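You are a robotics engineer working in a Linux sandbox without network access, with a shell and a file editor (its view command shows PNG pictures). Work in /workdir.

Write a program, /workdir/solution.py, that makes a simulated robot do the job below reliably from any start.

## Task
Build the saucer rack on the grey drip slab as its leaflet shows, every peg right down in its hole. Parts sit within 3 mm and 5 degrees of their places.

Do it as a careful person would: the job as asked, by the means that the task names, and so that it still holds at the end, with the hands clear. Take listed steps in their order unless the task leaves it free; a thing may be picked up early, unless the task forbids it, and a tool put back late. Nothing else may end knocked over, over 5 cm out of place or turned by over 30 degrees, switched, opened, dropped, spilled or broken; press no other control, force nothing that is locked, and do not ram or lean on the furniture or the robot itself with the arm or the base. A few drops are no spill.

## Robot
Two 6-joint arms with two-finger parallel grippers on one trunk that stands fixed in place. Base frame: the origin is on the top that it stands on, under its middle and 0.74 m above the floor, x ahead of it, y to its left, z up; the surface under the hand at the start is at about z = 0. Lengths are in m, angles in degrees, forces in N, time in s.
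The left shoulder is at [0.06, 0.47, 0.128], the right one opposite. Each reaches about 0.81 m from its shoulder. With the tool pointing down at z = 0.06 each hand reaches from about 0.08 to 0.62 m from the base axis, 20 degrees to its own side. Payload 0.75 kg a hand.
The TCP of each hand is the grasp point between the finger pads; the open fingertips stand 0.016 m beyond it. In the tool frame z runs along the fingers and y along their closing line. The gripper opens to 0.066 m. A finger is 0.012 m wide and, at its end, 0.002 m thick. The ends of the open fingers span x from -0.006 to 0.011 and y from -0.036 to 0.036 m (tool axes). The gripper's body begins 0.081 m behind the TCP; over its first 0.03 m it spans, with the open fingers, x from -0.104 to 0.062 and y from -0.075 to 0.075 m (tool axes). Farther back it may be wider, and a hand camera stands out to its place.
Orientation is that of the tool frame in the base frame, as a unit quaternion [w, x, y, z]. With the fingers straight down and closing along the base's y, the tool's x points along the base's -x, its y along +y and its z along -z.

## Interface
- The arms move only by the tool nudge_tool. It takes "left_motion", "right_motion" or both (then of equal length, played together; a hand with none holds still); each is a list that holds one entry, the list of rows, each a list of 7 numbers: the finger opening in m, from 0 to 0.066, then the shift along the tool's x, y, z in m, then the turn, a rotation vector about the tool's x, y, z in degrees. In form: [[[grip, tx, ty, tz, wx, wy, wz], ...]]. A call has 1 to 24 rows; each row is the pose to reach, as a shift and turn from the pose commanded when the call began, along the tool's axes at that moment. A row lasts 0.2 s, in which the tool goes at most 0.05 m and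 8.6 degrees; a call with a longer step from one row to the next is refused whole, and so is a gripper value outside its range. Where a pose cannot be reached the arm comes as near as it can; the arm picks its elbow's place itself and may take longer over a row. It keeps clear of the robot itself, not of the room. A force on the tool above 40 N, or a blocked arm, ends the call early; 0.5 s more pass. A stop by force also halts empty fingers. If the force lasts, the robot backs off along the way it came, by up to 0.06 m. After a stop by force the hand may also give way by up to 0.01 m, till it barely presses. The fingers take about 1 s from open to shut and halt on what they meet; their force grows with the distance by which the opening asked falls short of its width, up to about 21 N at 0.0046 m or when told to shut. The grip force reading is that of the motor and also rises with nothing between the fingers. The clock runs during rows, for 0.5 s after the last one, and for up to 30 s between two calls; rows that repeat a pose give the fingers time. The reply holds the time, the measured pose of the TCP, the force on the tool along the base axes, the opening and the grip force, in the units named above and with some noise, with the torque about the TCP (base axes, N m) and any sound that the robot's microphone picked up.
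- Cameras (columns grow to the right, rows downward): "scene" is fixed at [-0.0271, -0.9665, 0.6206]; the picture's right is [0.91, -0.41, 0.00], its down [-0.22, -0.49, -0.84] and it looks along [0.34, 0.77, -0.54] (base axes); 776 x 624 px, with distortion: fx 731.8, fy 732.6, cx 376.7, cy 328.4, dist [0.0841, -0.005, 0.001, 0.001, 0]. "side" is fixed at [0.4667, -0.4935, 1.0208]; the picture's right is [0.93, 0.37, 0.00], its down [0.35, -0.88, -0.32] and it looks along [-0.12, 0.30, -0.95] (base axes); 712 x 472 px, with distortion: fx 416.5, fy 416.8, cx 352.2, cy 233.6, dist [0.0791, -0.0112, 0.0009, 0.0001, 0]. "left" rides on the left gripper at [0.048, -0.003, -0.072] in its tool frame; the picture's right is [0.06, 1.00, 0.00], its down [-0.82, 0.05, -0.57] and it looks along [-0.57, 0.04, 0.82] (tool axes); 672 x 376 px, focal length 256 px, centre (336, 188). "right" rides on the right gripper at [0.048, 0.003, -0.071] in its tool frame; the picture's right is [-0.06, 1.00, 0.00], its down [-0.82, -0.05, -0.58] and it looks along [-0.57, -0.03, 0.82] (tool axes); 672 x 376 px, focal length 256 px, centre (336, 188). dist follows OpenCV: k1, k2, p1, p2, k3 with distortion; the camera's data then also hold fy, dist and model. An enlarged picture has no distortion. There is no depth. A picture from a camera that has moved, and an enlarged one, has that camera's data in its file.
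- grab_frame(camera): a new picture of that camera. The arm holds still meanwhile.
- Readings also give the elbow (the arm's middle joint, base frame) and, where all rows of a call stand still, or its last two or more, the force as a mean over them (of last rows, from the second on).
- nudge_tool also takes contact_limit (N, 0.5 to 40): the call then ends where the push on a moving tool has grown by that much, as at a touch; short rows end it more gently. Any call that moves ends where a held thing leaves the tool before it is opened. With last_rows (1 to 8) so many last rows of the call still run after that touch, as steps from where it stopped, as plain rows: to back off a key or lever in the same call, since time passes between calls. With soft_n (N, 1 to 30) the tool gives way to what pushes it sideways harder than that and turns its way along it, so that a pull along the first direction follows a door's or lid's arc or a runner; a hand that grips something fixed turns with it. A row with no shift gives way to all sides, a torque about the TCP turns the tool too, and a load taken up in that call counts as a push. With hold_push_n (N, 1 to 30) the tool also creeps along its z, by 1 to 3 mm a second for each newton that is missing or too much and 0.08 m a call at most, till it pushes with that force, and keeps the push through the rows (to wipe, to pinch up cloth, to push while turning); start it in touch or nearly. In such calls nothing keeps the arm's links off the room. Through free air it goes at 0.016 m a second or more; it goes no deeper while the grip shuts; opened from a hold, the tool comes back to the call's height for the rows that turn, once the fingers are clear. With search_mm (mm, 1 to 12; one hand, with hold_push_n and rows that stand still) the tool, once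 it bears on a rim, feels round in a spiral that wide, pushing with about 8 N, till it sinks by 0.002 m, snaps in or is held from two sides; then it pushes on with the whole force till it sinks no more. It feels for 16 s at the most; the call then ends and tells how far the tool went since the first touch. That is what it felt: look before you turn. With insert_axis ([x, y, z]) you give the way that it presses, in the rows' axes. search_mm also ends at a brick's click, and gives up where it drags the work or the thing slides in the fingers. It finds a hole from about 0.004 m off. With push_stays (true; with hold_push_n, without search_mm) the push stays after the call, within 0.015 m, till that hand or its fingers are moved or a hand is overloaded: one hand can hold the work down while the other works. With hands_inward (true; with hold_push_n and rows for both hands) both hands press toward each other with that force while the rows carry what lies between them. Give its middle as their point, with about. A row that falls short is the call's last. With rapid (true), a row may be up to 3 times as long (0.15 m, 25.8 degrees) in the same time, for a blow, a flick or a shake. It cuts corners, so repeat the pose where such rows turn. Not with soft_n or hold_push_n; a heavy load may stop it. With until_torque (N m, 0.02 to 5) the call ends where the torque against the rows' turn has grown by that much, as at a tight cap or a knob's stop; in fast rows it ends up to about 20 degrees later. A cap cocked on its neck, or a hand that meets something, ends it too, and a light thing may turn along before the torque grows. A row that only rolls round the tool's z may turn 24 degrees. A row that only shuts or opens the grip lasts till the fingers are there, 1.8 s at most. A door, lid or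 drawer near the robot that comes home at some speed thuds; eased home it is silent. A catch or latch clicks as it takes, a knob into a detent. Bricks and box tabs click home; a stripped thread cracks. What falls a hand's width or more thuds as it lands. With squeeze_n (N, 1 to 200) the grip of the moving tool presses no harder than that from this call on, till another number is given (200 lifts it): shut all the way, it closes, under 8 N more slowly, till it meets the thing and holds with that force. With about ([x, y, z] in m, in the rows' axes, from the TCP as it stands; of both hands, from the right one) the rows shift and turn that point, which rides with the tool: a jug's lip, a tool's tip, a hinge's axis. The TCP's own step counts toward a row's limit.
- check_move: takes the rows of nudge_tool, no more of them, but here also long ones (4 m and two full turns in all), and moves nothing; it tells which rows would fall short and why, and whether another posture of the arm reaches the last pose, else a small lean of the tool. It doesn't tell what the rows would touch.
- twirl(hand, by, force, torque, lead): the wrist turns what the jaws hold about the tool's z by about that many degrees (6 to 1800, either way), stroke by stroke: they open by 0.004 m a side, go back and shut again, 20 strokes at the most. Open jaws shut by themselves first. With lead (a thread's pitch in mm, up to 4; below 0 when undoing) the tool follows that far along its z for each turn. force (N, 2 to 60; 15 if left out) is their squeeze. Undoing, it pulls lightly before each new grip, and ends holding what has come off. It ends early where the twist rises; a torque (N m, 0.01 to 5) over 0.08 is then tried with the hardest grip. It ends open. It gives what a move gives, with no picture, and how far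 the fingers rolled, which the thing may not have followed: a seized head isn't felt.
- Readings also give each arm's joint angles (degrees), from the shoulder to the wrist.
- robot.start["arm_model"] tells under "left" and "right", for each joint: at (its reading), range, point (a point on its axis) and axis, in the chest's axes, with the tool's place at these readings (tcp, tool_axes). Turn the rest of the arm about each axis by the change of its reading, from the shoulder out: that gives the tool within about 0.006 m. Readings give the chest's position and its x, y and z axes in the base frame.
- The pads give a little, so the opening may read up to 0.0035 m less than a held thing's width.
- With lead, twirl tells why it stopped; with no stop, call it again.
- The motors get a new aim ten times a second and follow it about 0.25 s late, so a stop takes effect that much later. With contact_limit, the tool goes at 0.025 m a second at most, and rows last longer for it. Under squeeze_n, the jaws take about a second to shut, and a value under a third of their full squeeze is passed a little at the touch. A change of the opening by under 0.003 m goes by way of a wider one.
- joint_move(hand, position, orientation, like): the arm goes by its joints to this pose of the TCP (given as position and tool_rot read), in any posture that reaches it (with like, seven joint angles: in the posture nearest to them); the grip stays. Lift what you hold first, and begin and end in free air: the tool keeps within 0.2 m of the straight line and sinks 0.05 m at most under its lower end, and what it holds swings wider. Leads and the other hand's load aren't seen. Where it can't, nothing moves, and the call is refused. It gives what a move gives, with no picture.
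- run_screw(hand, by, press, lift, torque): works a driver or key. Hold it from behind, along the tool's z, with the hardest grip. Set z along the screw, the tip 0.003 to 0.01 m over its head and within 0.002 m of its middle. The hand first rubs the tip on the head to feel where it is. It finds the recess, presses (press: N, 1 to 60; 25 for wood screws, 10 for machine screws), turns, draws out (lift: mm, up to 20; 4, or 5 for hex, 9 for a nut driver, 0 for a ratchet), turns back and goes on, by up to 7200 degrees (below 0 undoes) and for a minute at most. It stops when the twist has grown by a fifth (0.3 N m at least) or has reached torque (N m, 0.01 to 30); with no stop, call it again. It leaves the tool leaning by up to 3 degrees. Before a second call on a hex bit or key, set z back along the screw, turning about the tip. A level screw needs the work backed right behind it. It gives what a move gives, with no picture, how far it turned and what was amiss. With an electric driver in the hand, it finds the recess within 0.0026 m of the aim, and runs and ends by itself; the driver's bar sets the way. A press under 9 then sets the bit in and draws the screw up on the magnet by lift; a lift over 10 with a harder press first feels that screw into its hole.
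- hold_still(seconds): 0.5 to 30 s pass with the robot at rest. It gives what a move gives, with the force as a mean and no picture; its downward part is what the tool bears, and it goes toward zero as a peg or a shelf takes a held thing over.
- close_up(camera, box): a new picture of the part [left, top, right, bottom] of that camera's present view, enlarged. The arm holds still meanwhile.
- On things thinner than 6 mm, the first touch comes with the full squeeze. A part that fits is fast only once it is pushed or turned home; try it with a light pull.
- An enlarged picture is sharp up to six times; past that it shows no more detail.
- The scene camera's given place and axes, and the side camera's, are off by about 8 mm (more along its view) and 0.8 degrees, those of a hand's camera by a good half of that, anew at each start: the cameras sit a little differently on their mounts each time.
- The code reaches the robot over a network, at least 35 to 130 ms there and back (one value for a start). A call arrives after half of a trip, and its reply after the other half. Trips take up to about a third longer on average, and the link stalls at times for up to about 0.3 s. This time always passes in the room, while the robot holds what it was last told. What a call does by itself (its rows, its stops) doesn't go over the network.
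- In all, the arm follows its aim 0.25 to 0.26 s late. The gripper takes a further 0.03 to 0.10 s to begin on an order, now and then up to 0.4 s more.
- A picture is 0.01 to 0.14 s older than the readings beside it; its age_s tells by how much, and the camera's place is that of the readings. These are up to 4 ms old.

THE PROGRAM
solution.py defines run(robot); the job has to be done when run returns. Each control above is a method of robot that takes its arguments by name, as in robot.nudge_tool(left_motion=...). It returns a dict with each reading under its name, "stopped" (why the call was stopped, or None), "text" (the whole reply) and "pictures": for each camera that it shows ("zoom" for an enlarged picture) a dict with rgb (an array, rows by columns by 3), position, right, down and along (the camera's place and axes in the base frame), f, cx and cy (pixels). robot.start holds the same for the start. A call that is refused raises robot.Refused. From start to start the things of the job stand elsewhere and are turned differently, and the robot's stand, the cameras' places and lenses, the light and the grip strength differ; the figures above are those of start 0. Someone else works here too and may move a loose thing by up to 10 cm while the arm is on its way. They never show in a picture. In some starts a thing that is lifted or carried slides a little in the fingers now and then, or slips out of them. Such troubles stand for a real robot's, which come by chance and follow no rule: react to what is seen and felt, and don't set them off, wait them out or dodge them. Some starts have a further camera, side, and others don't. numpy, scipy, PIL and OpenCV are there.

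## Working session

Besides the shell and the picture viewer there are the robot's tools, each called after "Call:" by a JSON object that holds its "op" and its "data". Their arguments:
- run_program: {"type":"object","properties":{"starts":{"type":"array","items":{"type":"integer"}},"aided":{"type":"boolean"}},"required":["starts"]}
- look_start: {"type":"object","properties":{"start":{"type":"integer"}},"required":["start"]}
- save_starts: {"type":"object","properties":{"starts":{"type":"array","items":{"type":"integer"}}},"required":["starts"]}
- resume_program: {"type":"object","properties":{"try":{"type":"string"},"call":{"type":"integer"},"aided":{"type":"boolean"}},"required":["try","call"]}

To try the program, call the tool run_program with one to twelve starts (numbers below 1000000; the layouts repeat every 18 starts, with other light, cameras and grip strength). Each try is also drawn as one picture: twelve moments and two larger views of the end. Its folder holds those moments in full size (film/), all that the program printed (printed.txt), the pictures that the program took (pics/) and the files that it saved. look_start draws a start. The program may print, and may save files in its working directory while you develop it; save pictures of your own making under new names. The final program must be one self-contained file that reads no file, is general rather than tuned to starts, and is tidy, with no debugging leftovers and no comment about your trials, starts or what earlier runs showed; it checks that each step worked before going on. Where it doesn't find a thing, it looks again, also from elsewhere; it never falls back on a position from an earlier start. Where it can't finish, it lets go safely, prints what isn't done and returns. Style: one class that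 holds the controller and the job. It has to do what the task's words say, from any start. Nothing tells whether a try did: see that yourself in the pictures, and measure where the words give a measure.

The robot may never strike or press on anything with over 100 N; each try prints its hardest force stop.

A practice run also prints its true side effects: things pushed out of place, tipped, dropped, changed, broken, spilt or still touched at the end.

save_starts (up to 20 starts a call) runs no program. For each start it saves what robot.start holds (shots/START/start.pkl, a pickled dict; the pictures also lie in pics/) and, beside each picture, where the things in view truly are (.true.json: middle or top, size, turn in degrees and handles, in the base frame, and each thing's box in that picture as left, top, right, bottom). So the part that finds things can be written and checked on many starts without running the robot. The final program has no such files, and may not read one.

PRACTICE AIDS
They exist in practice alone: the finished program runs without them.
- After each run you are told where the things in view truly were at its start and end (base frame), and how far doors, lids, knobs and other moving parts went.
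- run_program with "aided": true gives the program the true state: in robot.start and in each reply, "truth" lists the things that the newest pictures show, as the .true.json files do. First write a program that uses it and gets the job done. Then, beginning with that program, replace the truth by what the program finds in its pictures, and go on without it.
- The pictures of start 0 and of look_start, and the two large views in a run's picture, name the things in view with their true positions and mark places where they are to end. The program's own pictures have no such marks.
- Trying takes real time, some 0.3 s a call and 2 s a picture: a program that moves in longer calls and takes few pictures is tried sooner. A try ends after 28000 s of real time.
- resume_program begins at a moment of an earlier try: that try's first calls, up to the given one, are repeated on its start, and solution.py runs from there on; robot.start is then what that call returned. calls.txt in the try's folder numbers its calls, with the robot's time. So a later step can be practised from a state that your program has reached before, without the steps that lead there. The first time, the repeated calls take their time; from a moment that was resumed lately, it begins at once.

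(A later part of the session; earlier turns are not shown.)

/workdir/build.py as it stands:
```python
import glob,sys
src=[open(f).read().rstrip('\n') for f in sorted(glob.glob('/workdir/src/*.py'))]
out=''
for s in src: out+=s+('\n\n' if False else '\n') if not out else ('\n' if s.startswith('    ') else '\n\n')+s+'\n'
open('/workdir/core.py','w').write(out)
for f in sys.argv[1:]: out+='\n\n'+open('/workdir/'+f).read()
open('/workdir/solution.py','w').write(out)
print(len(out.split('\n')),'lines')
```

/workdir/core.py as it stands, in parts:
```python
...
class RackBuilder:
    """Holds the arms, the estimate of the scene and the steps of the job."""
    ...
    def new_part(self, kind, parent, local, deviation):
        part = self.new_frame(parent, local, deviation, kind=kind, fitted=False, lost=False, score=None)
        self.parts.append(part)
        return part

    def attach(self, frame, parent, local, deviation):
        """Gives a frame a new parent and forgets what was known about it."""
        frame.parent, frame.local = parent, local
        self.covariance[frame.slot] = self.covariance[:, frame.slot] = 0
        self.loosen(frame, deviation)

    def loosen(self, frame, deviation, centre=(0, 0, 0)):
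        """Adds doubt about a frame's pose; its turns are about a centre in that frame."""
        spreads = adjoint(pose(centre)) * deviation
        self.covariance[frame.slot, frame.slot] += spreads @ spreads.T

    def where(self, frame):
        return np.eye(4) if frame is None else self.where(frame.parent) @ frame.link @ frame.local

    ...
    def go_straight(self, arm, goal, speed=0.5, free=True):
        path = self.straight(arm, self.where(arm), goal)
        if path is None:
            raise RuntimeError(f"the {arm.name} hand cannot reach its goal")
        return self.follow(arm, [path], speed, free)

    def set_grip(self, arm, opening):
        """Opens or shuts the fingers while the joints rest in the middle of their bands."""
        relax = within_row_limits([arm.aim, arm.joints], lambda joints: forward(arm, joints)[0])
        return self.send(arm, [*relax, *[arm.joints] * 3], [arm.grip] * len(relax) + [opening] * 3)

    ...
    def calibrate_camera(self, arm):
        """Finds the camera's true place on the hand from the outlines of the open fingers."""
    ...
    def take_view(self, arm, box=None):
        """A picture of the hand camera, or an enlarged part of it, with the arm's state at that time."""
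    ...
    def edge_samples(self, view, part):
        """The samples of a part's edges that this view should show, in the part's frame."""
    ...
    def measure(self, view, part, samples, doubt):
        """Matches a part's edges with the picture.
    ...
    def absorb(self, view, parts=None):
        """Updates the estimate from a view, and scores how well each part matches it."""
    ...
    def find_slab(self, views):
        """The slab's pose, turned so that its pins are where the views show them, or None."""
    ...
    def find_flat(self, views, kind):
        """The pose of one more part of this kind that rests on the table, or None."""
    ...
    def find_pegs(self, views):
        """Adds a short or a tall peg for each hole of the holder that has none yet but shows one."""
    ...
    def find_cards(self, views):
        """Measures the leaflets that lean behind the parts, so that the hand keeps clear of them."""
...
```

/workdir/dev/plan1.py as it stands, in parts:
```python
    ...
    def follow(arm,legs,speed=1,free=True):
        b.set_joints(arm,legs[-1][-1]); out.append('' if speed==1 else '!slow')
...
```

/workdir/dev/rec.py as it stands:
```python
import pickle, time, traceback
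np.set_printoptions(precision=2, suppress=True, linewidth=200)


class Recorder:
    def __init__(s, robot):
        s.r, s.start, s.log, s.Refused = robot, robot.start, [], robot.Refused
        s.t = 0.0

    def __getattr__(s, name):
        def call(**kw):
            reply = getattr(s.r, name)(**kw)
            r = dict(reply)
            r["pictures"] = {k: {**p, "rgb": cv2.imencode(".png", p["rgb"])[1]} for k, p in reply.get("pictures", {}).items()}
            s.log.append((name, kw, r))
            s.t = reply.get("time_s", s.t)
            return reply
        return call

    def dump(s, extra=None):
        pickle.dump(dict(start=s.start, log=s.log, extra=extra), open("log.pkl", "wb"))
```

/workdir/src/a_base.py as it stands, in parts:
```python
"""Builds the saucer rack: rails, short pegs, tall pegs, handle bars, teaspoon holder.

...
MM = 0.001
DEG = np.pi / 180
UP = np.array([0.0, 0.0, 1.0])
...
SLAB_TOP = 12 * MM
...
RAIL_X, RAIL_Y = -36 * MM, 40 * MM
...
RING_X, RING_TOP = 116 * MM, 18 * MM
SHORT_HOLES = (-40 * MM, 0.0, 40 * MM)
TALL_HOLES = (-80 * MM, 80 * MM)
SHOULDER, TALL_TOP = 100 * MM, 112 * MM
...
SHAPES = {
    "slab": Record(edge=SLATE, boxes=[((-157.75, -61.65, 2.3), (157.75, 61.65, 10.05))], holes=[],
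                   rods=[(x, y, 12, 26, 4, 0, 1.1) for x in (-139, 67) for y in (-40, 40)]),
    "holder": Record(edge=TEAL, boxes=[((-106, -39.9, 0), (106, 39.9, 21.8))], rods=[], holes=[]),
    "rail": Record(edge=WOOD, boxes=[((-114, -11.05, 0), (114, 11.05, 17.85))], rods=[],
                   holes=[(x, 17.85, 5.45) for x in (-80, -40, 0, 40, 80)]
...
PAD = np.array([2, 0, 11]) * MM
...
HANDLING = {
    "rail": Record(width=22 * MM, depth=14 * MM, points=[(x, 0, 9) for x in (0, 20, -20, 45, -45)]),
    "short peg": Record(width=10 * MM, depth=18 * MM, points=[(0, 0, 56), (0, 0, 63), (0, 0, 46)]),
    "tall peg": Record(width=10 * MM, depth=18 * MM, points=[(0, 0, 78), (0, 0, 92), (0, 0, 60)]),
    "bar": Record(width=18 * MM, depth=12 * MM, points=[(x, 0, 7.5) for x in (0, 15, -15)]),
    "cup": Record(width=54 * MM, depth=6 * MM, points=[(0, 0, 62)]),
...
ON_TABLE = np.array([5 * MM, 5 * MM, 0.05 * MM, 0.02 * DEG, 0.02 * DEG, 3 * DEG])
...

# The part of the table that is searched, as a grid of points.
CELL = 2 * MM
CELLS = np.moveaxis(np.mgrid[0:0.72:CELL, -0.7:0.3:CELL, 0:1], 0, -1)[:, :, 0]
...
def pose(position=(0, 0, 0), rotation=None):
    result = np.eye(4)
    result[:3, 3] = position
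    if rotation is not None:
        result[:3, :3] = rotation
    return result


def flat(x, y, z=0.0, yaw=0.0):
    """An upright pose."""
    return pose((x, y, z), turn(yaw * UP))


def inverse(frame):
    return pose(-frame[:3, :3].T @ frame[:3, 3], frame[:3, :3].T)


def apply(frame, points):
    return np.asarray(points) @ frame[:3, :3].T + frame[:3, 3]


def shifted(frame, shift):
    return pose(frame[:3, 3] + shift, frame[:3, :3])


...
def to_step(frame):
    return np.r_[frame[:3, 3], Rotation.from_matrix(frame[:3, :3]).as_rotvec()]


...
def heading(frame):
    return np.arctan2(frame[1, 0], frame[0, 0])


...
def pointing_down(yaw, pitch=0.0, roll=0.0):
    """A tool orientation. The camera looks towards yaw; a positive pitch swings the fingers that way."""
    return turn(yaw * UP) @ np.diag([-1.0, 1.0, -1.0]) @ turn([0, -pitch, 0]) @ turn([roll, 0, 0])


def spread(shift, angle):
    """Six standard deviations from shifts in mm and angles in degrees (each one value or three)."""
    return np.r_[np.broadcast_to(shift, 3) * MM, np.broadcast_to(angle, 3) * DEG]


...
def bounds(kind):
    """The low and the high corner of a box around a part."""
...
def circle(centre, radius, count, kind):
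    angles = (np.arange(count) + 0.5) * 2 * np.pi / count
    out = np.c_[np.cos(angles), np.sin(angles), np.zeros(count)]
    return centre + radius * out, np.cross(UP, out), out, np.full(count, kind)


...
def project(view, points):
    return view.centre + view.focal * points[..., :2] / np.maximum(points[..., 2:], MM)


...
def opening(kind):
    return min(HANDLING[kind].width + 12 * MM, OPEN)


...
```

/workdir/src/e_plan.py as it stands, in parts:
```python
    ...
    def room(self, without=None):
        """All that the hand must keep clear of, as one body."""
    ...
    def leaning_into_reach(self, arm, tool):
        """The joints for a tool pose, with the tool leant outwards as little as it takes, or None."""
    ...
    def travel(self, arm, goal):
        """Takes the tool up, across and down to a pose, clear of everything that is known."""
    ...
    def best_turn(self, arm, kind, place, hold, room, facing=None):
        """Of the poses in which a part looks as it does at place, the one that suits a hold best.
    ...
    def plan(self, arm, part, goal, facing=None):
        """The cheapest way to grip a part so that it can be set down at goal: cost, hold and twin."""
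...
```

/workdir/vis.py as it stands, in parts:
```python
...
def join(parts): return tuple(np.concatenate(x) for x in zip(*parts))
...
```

```bash
cd /workdir
cat > src/f_job.py <<'E'
    # ------------------------------------------------------------ picking and placing

    def look(self, arm, box=None):
        view = self.take_view(arm, box)
        self.absorb(view)
        return view

    def look_closely(self, arm, part):
        """Looks at a part, first in the whole picture and then enlarged."""
        view = self.look(arm)
        points = self.edge_samples(view, part)[0]
        if len(points) >= 6:
            pixels = project(view, apply(inverse(self.where(arm.camera)) @ self.where(part), points))
            low, high = np.maximum(pixels.min(0) - 12, 0), np.minimum(pixels.max(0) + 12, view.size)
            if (high - low < 0.7 * view.size).all():
                self.look(arm, [int(value) for value in (*low, *high)])

    def settle(self, arm, goal, tolerance, point=(0, 0, 0)):
        """Goes to a pose and corrects until a point on the tool is sideways within a tolerance."""
        for speed in (0.3, 0.1, 0.1, 0.1):
            self.go_straight(arm, goal, speed)
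            miss = apply(self.where(arm), point) - apply(goal, point)
            if np.linalg.norm(miss[..., :2], axis=-1).max() < tolerance and np.abs(miss[..., 2]).max() < 1.5 * MM:
                break

    def pick(self, arm, part, hold, twin):
        """Grips a part and lifts it clear."""
        in_part = inverse(self.where(part)) @ twin @ hold
        hover = max(bounds(part.kind)[1][2] - apply(hold, PAD)[2] + 0.02, 0.04)

        def above(height):
            return shifted(self.where(part) @ in_part, height * UP)

        if arm.grip != opening(part.kind):
            self.set_grip(arm, opening(part.kind))
        self.travel(arm, above(hover))
        self.look(arm)
        if part.score is None or part.score < 0.4:
            part.lost = True
            raise RuntimeError(f"the {part.kind} is not where it was")
        self.go_straight(arm, above(hover - 0.012), 0.3)
        self.settle(arm, above(0), 1.2 * MM)
        self.set_grip(arm, 0.0)
        if not self.holds_it(arm, part):
            part.lost = True
            raise RuntimeError(f"the fingers missed the {part.kind}")
        in_hand = inverse(self.where(arm)) @ self.where(part) @ in_part @ inverse(hold)
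        self.attach(part, arm, in_hand, np.zeros(6))
        self.loosen(part, IN_HAND, apply(inverse(in_hand), PAD))
        arm.held = part
        self.go_straight(arm, shifted(self.where(arm), 0.035 * UP), 0.25)

    def holds_it(self, arm, part):
        return -4.5 * MM < arm.gap - HANDLING[part.kind].width < 2 * MM

    def check_load(self, arm):
        """Measures how the held part sits in the fingers now."""
        part = arm.held
        self.loosen(part, SLIP, apply(inverse(part.local), PAD))
        self.look_closely(arm, part)

    def place(self, arm, seat):
        """Sets the held part down on a seat, presses it home and lets go."""
        part, depth = arm.held, seat.depth
        self.check_load(arm)
        goal = self.where(seat.parent) @ seat.local
        twin = self.best_turn(arm, part.kind, goal, inverse(part.local), self.room(part), seat.facing)[1]
        if twin is None:
            raise RuntimeError(f"there is no room to set the {part.kind} down")
        local = seat.local @ inverse(goal) @ twin

        def above(height):
            return shifted(self.where(seat.parent) @ local, height * UP) @ inverse(part.local)

        def feet():
            return apply(part.local, [(x * MM, 0, 0) for x, _, _ in SHAPES[part.kind].holes] or [(0, 0, 0)])

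        def height():
            return (apply(inverse(self.where(seat.parent) @ local) @ self.where(arm), feet()))[:, 2].max()

        self.travel(arm, above(depth + 0.03))
        self.check_load(arm)
        self.go_straight(arm, above(depth + 0.012), 0.3)
        self.look(arm)
        self.settle(arm, above(depth + 0.003), 0.6 * MM, feet())
        self.go_straight(arm, above(depth - 0.007), 0.1, free=False)
        if height() > depth - 0.003:
            raise RuntimeError(f"the {part.kind} did not go in")
        self.go_straight(arm, above(-0.004), 0.2, free=False)
        if height() > 0.002:
            raise RuntimeError(f"the {part.kind} did not go right down")
        self.check_load(arm)
        self.set_grip(arm, opening(part.kind))
        self.attach(part, seat.parent, local, spread(1, 1) * (1, 1, 1, 1, 1, bool(SHAPES[part.kind].boxes)))
        arm.held, part.fitted = None, True
        self.go_straight(arm, shifted(self.where(arm), 0.045 * UP), 0.4)
        self.look(arm)

    # ------------------------------------------------------------ the job

    def view_from(self, arm, x, y, z, yaw, pitch):
        joints = self.leaning_into_reach(arm, pose((x, y, z), pointing_down(yaw * DEG, pitch * DEG)))
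        self.follow(arm, [list(np.linspace(arm.joints, joints, 12)[1:])])
        if arm.camera is None:
            self.calibrate_camera(arm)
        return self.take_view(arm)

    def park(self, arm):
        goal = self.leaning_into_reach(arm, pose((0.3, 0.85 * arm.shoulder[1], 0.27), pointing_down(0)))
        self.follow(arm, [list(np.linspace(arm.joints, goal, 12)[1:])])

    def survey(self):
        if self.where(self.left)[1, 3] < 0.35:
            self.park(self.left)
        views = [self.view_from(self.right, *spot) for spot in SURVEY]
        self.slab = self.new_part("slab", None, self.find_slab(views[:1]), ON_TABLE * (8, 8, 1, 1, 1, 3))
        for view in views:
            self.absorb(view)
        self.find_cards(views)
        for kind in ("holder", "rail", "rail", "cup", "bar", "bar"):
            self.new_part(kind, None, self.find_flat(views, kind), ON_TABLE)
        self.holder = self.parts[1]
        for view in views:
            self.absorb(view)
        self.find_pegs(views)
        for view in views:
            self.absorb(view)
        self.find_cards(views)

    def fit(self, kind, parent, local):
        arm = self.right
        facing = self.where(self.slab)[:3, 1] if "peg" in kind else None
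        seat = Record(parent=parent, local=local, depth=HANDLING[kind].depth, facing=facing)
        loose = [part for part in self.parts if part.kind == kind and not part.fitted]
        plans = [(*self.plan(arm, part, self.where(parent) @ local, facing), part) for part in loose]
        _, hold, twin, part = min(plans, key=lambda plan: plan[0])
        self.pick(arm, part, hold, twin)
        self.place(arm, seat)
        return part

    def run(self):
        self.survey()
        rails = [self.fit("rail", self.slab, flat(RAIL_X, y, SLAB_TOP)) for y in (RAIL_Y, -RAIL_Y)]
        for kind, holes in (("short peg", SHORT_HOLES), ("tall peg", TALL_HOLES)):
            for rail in rails:
                for x in holes:
                    self.fit(kind, rail, flat(x, 0))
        for x in TALL_HOLES:
            self.fit("bar", self.slab, flat(RAIL_X + x, 0, SLAB_TOP + SHOULDER, 90 * DEG))
        self.fit("cup", self.slab, flat(RING_X, 0, SLAB_TOP))
        self.park(self.right)
E
python3 - <<'E'
s=open('/workdir/src/a_base.py').read()
s=s.replace('''
# The part of the table''','''IN_HAND = np.array([1.0 * MM, 0.7 * MM, 0.7 * MM, 1.5 * DEG, 1.5 * DEG, 0.7 * DEG])
SLIP = np.array([1.5 * MM, 0.1 * MM, 1.5 * MM, 0.3 * DEG, 2 * DEG, 0.2 * DEG])

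# Where the right hand looks from at first: x, y, z, then yaw and pitch in degrees.
SURVEY = [(0.24, -0.21, 0.31, 0, 3), (0.22, -0.05, 0.28, 20, 12), (0.33, -0.04, 0.27, 60, 20),
          (0.28, -0.15, 0.27, 90, 10), (0.22, -0.30, 0.28, 90, 0), (0.38, -0.14, 0.27, 0, 15),
          (0.38, -0.30, 0.30, 0, 12), (0.42, -0.48, 0.30, 0, 10), (0.27, -0.33, 0.30, -90, 0),
          (0.27, -0.47, 0.30, 0, 0), (0.17, -0.22, 0.30, 0, -15)]

# The part of the table''')
open('/workdir/src/a_base.py','w').write(s)
E
cat > dev/full.py <<'E'
def install(b, R):
    """logs the steps of a try to trace.txt and draws overlays"""
    out = open("trace.txt", "w"); U = spread(1, 1); t0 = time.time()
    def say(*a):
        print(f"{R.t:6.1f} c{len(R.log):<4}", *a, file=out, flush=True)
    b.say = say
    def fmt(v): return "[" + " ".join(f"{x:.1f}" for x in np.ravel(v)) + "]"
    def wrap(name, before=None, after=None):
        f = getattr(b, name, None)
        if f is None: return
        def g(*a, **k):
            if before: before(*a, **k)
            try: r = f(*a, **k)
            except RuntimeError as e:
                say("  !!", name, e); raise
            if after: after(r, *a, **k)
            return r
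        setattr(b, name, g)
    def moved(r, arm, goal, speed=0, free=True, **k):
        e = b.where(arm)[:3, 3] - goal[:3, 3]; rot = Rotation.from_matrix(b.where(arm)[:3, :3] @ goal[:3, :3].T).as_rotvec()
        say("    go" if free else "    PUSH", f"z{goal[2,3]*1e3:.0f}", "err", fmt(e / MM), fmt(rot / DEG), "F", fmt(r[arm.name + "_wrist_force"]), f"gap {arm.gap*1e3:.1f}")
    wrap("go_straight", after=moved)
    wrap("travel", after=lambda r, arm, goal, *a, **k: say("    travel", arm.name, fmt(goal[:3, 3] / MM), "err", fmt((b.where(arm) - goal)[:3, 3] / MM), f"gap {arm.gap*1e3:.1f}"))
    wrap("set_grip", after=lambda r, arm, o: say("    grip", o, f"gap {arm.gap*1e3:.1f}", r[arm.name + "_finger_force"]))
    wrap("pick", before=lambda arm, part, hold, twin, *a, **k: say("PICK", arm.name, part.kind, fmt(b.where(part)[:3, 3] / MM), "pitch", round(np.arcsin(hold[0, 2]) / DEG), fmt(apply(hold, PAD) / MM), "yaw", round(heading(twin) / DEG), f"real {time.time()-t0:.0f}"))
    wrap("place", before=lambda arm, seat, *a, **k: say("PLACE", arm.name, fmt((b.where(seat.parent) @ seat.local)[:3, 3] / MM)))
    count = [0]; before = {}
    def pre(arm, box=None):
        before.clear(); before.update({id(p): inverse(b.where(arm)) @ b.where(p) for p in b.parts})
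    def looked(view, arm, box=None):
        count[0] += 1; txt = []
        for k, p in enumerate(b.parts):
            if p.score is None or p.lost or id(p) not in before: continue
            d = to_step(inverse(before[id(p)]) @ inverse(b.where(arm)) @ b.where(p)) / U
            if p is arm.held: txt.insert(0, f"HELD {p.score:.2f} d{fmt(d)} sd{fmt(np.sqrt(np.diag(b.covariance)[p.slot]) / U)}")
            elif p.score < 0.55 or np.abs(d[:3]).max() > 1.0: txt.append(f"{p.kind}#{k} {p.score:.2f} d{fmt(d[:3])}")
        say(f"    look{count[0]}", "zoom" if box else "", "; ".join(txt))
        rgb = cv2.imdecode(list(R.log[-1][2]["pictures"].values())[0]["rgb"], 1)
        im = cv2.resize(np.clip(rgb[..., ::-1] * (210 / arm.white.mean()), 0, 255).astype(np.uint8), None, fx=1.5, fy=1.5, interpolation=cv2.INTER_CUBIC)
        for p in b.parts:
            s = b.edge_samples(view, p) if not p.lost else [[]]
            if len(s[0]):
                px = project(view, apply(inverse(b.where(arm.camera)) @ b.where(p), s[0]))
                for q, ok in zip(px, b.measure(view, p, s, np.zeros((6, 6)))[2]):
                    cv2.circle(im, tuple(int(round(v)) for v in (q + 0.5) * 1.5 - 0.5), 1, (0, 255, 0) if ok else (0, 0, 255), -1)
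        cv2.imwrite(f"look{count[0]:03d}.jpg", im)
    wrap("look", before=pre, after=looked)


def run(robot):
    R = Recorder(robot); b = RackBuilder(R); install(b, R)
    try:
        b.run()
    except Exception:
        b.say(traceback.format_exc()); print(traceback.format_exc()[-300:])
    for k, p in enumerate(b.parts):
        b.say("end", k, p.kind, p.fitted, (to_step(inverse(b.where(b.slab)) @ b.where(p)) / spread(1, 1)).round(1))
    b.say("offsets", b.right.offsets / DEG, "band", b.right.band / DEG)
    R.dump()
E
python3 build.py dev/rec.py dev/full.py
```

```text
1333 lines
```

Call:
{"op": "run_program", "data": {"starts": [2]}}

```text
start 2: the program ran to its end; ended at 473 s after 313 calls; force stops 0; side effects: saucer bar1 is still touched; picture: runs/007_start2/film.png
truly, at the start (base frame, m): peg rail middle [0.399, -0.237, 0.009], turned 84.0 degrees; peg rail middle [0.467, -0.268, 0.009], turned 87.0 degrees; tall peg middle [0.335, 0.042, 0.062], turned 93.0 degrees; tall peg middle [0.381, 0.0, 0.062], turned 93.0 degrees; short peg middle [0.203, 0.035, 0.041], turned 93.0 degrees; short peg middle [0.293, -0.004, 0.041], turned 93.0 degrees; short peg middle [0.206, -0.008, 0.041], turned 93.0 degrees; short peg middle [0.291, 0.04, 0.041], turned 93.0 degrees; short peg middle [0.337, -0.002, 0.041], turned 93.0 degrees; short peg middle [0.379, 0.044, 0.041], turned 93.0 degrees; tall peg middle [0.247, 0.038, 0.062], turned 93.0 degrees; tall peg middle [0.25, -0.006, 0.062], turned 93.0 degrees; handle bar middle [0.397, -0.45, 0.006], turned -104.0 degrees; handle bar middle [0.296, -0.555, 0.006], turned -156.0 degrees; teaspoon holder middle [0.238, -0.466, 0.04], turned -143.0 degrees; peg holder middle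 [0.292, 0.018, 0.011], turned -87.0 degrees
truly, at the end (base frame, m): peg rail middle [0.322, -0.213, 0.021], turned 90.0 degrees; peg rail middle [0.24, -0.213, 0.021], turned 90.0 degrees; tall peg middle [0.178, -0.297, 0.019], turned -109.0 degrees; tall peg middle [0.241, -0.131, 0.068], turned 31.0 degrees; short peg middle [0.241, -0.253, 0.047], turned 61.0 degrees; short peg middle [0.322, -0.254, 0.047], turned 60.0 degrees; short peg middle [0.322, -0.174, 0.047], turned 61.0 degrees; short peg middle [0.322, -0.213, 0.047], turned 60.0 degrees; short peg middle [0.24, -0.214, 0.047], turned 45.0 degrees; short peg middle [0.24, -0.173, 0.047], turned 5.0 degrees; tall peg middle [0.323, -0.132, 0.068], turned 31.0 degrees; tall peg middle [0.322, -0.293, 0.068], turned 30.0 degrees; handle bar middle [0.397, -0.45, 0.006], turned -104.0 degrees; handle bar middle [0.284, -0.13, 0.124], turned -180.0 degrees; teaspoon holder middle [0.238, -0.466, 0.04], turned -143.0 degrees; drip slab middle [0.281, -0.25, 0.013], turned -90.0 degrees
35, in fit
    self.place(arm, seat)
    ~~~~~~~~~~^^^^^^^^^^^
  File "solution.py", line 1286, in g
    try: r = f(*a, **k)
             ~^^^^^^^^^
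  File "solution.py", line 1188, in place
    raise RuntimeError(f"the {part.kind} did not go right down")
RuntimeError: the bar did not go right down
```

```bash
cd /workdir
cut -c1-230 runs/007_start2/trace.txt | head -90
```

```text
  37.1 c24   PICK right rail [407.3 -238.5 -0.0] pitch 0 [0.0 0.0 9.0] yaw 84 real 64
  48.7 c25       grip 0.034 gap 34.0 0.1
  55.0 c27       travel right [407.5 -236.5 60.0] err [0.5 2.9 0.1] gap 34.0
  55.0 c28       look1  slab#0 0.14 d[0.2 0.5 0.1]
  57.1 c29       go z48 err [-0.5 2.0 -0.1] [0.3 -0.0 0.0] F [-0.1 0.2 1.6] gap 34.0
  59.1 c30       go z20 err [-0.9 0.5 -0.1] [-0.1 0.1 0.3] F [0.6 1.5 2.4] gap 34.0
  60.8 c31       grip 0.0 gap 21.5 19.9
  63.2 c32       go z54 err [-1.3 -1.6 -7.9] [-0.7 1.1 -0.0] F [-0.2 0.8 -2.7] gap 21.5
  63.2 c32   PLACE right [329.7 -215.1 12.1]
  63.2 c33       look2  HELD 0.96 d[0.1 1.5 -0.3 -0.1 0.1 -0.1] sd[0.2 0.2 0.3 0.5 0.1 0.2]; slab#0 0.29 d[0.1 0.6 -0.1]
  65.9 c34       travel right [329.6 -213.7 75.9] err [1.3 -0.4 1.1] gap 21.5
  65.9 c35       look3  HELD 0.98 d[-0.0 0.1 0.0 0.1 0.0 -0.0] sd[0.2 0.2 0.3 0.4 0.1 0.2]
  68.0 c36       go z58 err [0.4 -1.3 -0.4] [-0.1 -0.1 -0.0] F [0.8 -0.6 1.2] gap 21.5
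  68.0 c37       look4  HELD 0.99 d[0.0 0.0 0.0 -0.1 0.0 0.0] sd[0.2 0.2 0.3 0.3 0.1 0.2]; slab#0 0.42 d[-0.1 0.6 -0.1]
  70.0 c38       go z49 err [-0.2 -0.0 -0.5] [-0.3 0.0 0.1] F [1.2 -0.9 0.8] gap 21.5
  72.0 c39       PUSH z39 err [-0.1 0.3 -0.1] [-0.2 0.1 -0.0] F [1.1 -0.4 1.1] gap 21.5
  73.9 c40       PUSH z28 err [0.2 0.5 3.5] [-0.2 0.1 -0.0] F [-2.5 -1.6 12.4] gap 21.5
  73.9 c41       look5  HELD 1.00 d[0.0 -0.0 0.1 -0.1 -0.1 -0.0] sd[0.2 0.2 0.3 0.3 0.1 0.2]
  75.8 c42       grip 0.034 gap 34.6 0.1
  77.8 c43       go z76 err [-0.1 -0.2 1.9] [0.2 -0.4 0.1] F [-0.7 0.1 -2.3] gap 34.6
  77.8 c44       look6  
  77.8 c44   PICK right rail [475.6 -269.2 -0.0] pitch 0 [0.0 0.0 9.0] yaw 87 real 122
  81.0 c45       travel right [475.7 -267.2 60.0] err [-0.8 0.4 -1.5] gap 34.6
  81.0 c46       look7  slab#0 0.00 d[0.2 0.6 -0.3]; rail#3 0.24 d[-0.2 -0.5 -0.3]
  82.9 c47       go z48 err [-0.2 0.1 -0.6] [-0.0 -0.0 0.2] F [-0.4 -0.7 0.2] gap 34.6
  84.9 c48       go z20 err [0.3 0.4 0.4] [0.1 -0.3 0.1] F [0.7 -0.3 1.0] gap 34.6
  86.5 c49       grip 0.0 gap 21.5 20.5
  88.7 c50       go z55 err [-0.7 -0.0 -2.2] [-0.3 0.5 -0.1] F [1.4 0.4 -3.1] gap 21.5
  88.7 c50   PLACE right [249.7 -214.9 12.1]
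  88.7 c51       look8  HELD 0.93 d[-0.3 -0.0 -0.3 0.0 -0.0 -0.0] sd[0.2 0.2 0.3 0.5 0.1 0.2]; slab#0 0.00 d[-0.2 0.6 -0.5]; rail#3 0.18 d[0.2 -0.5 -0.6]
  92.2 c52       travel right [249.6 -212.4 76.7] err [1.4 -0.5 2.8] gap 21.5
  92.2 c53       look9  HELD 0.94 d[0.0 0.0 -0.0 -0.0 -0.0 -0.0] sd[0.2 0.2 0.3 0.4 0.1 0.2]
  94.3 c54       go z59 err [0.9 0.1 -0.7] [-0.6 -0.3 -0.1] F [0.5 1.2 1.4] gap 21.5
  94.3 c55       look10  HELD 0.98 d[-0.0 0.0 0.1 0.0 0.0 -0.0] sd[0.2 0.2 0.2 0.3 0.1 0.2]
  96.3 c56       go z50 err [-0.1 0.9 -1.1] [0.1 0.0 0.0] F [0.1 0.7 1.1] gap 21.5
  97.9 c57       go z50 err [0.8 -1.0 1.5] [0.1 -0.1 -0.0] F [0.2 0.3 -1.2] gap 21.5
  99.6 c58       go z50 err [-0.1 0.2 -0.8] [-0.0 0.1 -0.0] F [0.7 -0.8 0.8] gap 21.5
 101.6 c59       PUSH z40 err [0.2 0.6 0.4] [0.3 -0.1 0.2] F [0.5 0.6 1.8] gap 21.5
 103.4 c60       PUSH z29 err [0.2 0.6 3.4] [0.4 -0.0 0.1] F [-1.6 -2.0 10.3] gap 21.5
 103.4 c61       look11  HELD 1.00 d[-0.1 -0.0 0.0 -0.1 0.4 -0.0] sd[0.2 0.2 0.3 0.3 0.1 0.2]; holder#1 0.54 d[1.0 -0.1 -0.3]
 105.3 c62       grip 0.034 gap 34.6 0.1
 107.3 c63       go z77 err [-0.7 -0.6 -0.9] [0.1 0.1 -0.1] F [0.0 -0.3 -1.7] gap 34.6
 107.3 c64       look12  
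 107.3 c64   PICK right short peg [302.8 -5.2 5.8] pitch 0 [0.0 0.0 56.0] yaw 33 real 174
 109.5 c65       grip 0.022 gap 22.4 0.1
 113.4 c66       travel right [304.5 -4.1 112.8] err [-0.2 -1.1 -1.9] gap 22.4
 113.4 c67       look13  slab#0 0.18 d[0.1 0.6 0.5]
 115.4 c68       go z101 err [0.4 1.4 0.9] [-0.1 -0.0 -0.1] F [0.0 0.3 2.1] gap 22.4
 117.5 c69       go z73 err [-0.3 0.5 0.0] [0.0 0.0 0.1] F [-0.5 0.2 0.8] gap 22.4
 119.3 c70       grip 0.0 gap 8.7 20.7
 121.5 c71       go z107 err [0.1 -0.5 -5.2] [-0.4 0.2 -0.0] F [0.8 -0.1 -2.3] gap 8.7
 121.5 c71   PLACE right [329.2 -254.8 11.8]
 121.5 c72       look14  HELD 0.99 d[-0.4 0.1 0.7 -0.6 -0.3 0.0] sd[0.4 0.2 1.0 0.2 0.4 0.7]; slab#0 0.28 d[0.1 -0.2 -0.0]
 121.5 c73       look15 zoom HELD 0.97 d[0.0 0.0 -0.2 -0.0 0.1 0.0] sd[0.2 0.1 0.5 0.1 0.2 0.7]
 125.6 c74       travel right [331.2 -254.7 125.8] err [-2.2 0.9 -0.8] gap 8.7
 125.6 c75       look16  HELD 0.83 d[-0.4 0.0 -0.7 0.0 0.8 0.0] sd[1.1 0.2 1.1 0.2 1.3 0.8]
 125.6 c76       look17 zoom HELD 0.91 d[0.2 0.1 -0.6 0.1 0.3 0.0] sd[0.4 0.1 0.6 0.1 0.7 0.8]
 128.0 c77       go z109 err [-0.2 -1.1 -0.6] [0.2 0.5 -0.3] F [1.4 -0.2 1.9] gap 8.7
 128.0 c78       look18  HELD 0.78 d[-0.0 0.0 -0.1 0.0 0.0 0.0] sd[0.4 0.1 0.6 0.1 0.7 0.8]; slab#0 0.44 d[0.2 -0.2 -0.0]
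 129.9 c79       go z100 err [-0.1 0.2 -0.0] [-0.3 0.0 0.2] F [0.3 -0.4 1.0] gap 8.7
 132.0 c80       PUSH z90 err [-0.2 0.2 -0.2] [0.4 -0.0 -0.2] F [-0.5 0.5 0.8] gap 8.7
 133.8 c81       PUSH z75 err [0.9 -0.3 3.0] [0.1 -0.5 0.2] F [1.2 -0.8 8.2] gap 8.7
 133.8 c82       look19  
 133.8 c83       look20 zoom HELD 0.17 d[-0.0 -0.0 0.0 0.0 -0.0 0.0] sd[2.5 0.3 1.6 0.3 2.1 0.8]
 136.0 c84       grip 0.022 gap 21.9 0.1
 138.0 c85       go z124 err [0.8 1.0 3.3] [0.3 -0.3 0.1] F [0.6 -0.3 -2.8] gap 21.9
 138.0 c86       look21  slab#0 0.45 d[0.2 0.1 0.1]
 138.0 c86   PICK right short peg [300.7 38.7 5.9] pitch 0 [0.0 0.0 56.0] yaw 33 real 226
 142.3 c87       travel right [302.4 39.6 112.9] err [0.0 1.0 -9.6] gap 21.9
 142.3 c88       look22  slab#0 0.38 d[-0.4 0.3 -0.1]; tall peg#14 0.13 d[0.5 0.4 -0.1]
 144.2 c89       go z101 err [0.5 -0.6 -0.5] [-0.2 0.1 0.1] F [5.0 9.7 0.7] gap 21.9
 146.2 c90       go z73 err [0.8 -1.0 0.4] [-0.0 -0.2 -0.3] F [3.9 8.9 0.0] gap 21.9
 147.8 c91       go z73 err [0.9 0.9 5.5] [0.1 -0.1 0.0] F [-3.6 -7.7 -0.7] gap 21.9
 149.7 c92       go z73 err [0.3 0.7 0.6] [0.2 -0.0 0.0] F [1.7 3.9 0.7] gap 21.9
 151.3 c93       grip 0.0 gap 8.7 19.7
 153.5 c94       go z108 err [-0.0 -1.6 -3.6] [-0.5 -0.1 0.1] F [-2.4 -5.7 -2.5] gap 8.7
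 153.5 c94   PLACE right [329.4 -214.8 11.8]
 153.5 c95       look23  HELD 0.98 d[2.6 0.2 -5.2 -0.3 -5.1 -0.0] sd[0.3 0.2 1.0 0.1 0.3 0.7]; slab#0 0.38 d[-0.1 0.7 0.4]
 153.5 c96       look24 zoom HELD 0.91 d[0.5 0.0 -1.9 0.1 0.6 0.0] sd[0.2 0.1 0.5 0.1 0.1 0.7]; short peg#13 0.00 d[-0.1 -0.0 -0.1]
 158.0 c97       travel right [335.0 -214.8 133.8] err [-1.1 -1.9 0.7] gap 8.7
 158.0 c98       look25  HELD 0.84 d[-2.3 -0.0 -1.0 -0.0 2.2 0.0] sd[1.2 0.2 1.1 0.2 1.3 0.8]
 158.0 c99       look26 zoom HELD 0.78 d[-0.4 0.2 -2.0 0.2 1.5 0.0] sd[0.5 0.2 0.7 0.1 0.6 0.8]
 160.4 c100      go z119 err [1.2 0.6 2.3] [0.3 -0.7 0.1] F [4.6 2.5 0.3] gap 8.7
 160.4 c101      look27  HELD 0.85 d[-0.1 0.0 -0.1 0.0 0.2 0.0] sd[0.5 0.1 0.7 0.1 0.6 0.8]; slab#0 0.47 d[0.0 -0.3 0.0]
 162.4 c102      go z110 err [0.4 1.2 1.1] [0.1 -0.1 0.1] F [0.3 0.6 2.3] gap 8.7
 164.0 c103      go z110 err [-0.7 0.3 0.0] [-0.0 0.2 0.1] F [1.9 2.7 0.0] gap 8.7
 165.6 c104      go z110 err [-0.1 -0.4 -0.1] [-0.1 0.2 -0.1] F [1.3 1.0 0.2] gap 8.7
 167.2 c105      go z110 err [0.2 -0.4 -1.1] [-0.0 0.0 -0.1] F [1.1 2.2 -0.6] gap 8.7
 169.3 c106      PUSH z100 err [-0.1 0.1 -0.2] [-0.0 0.3 -0.0] F [0.0 -0.5 1.6] gap 8.7
 171.1 c107      PUSH z85 err [0.5 0.2 1.0] [0.2 -0.1 -0.3] F [1.1 -0.9 1.3] gap 8.7
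```

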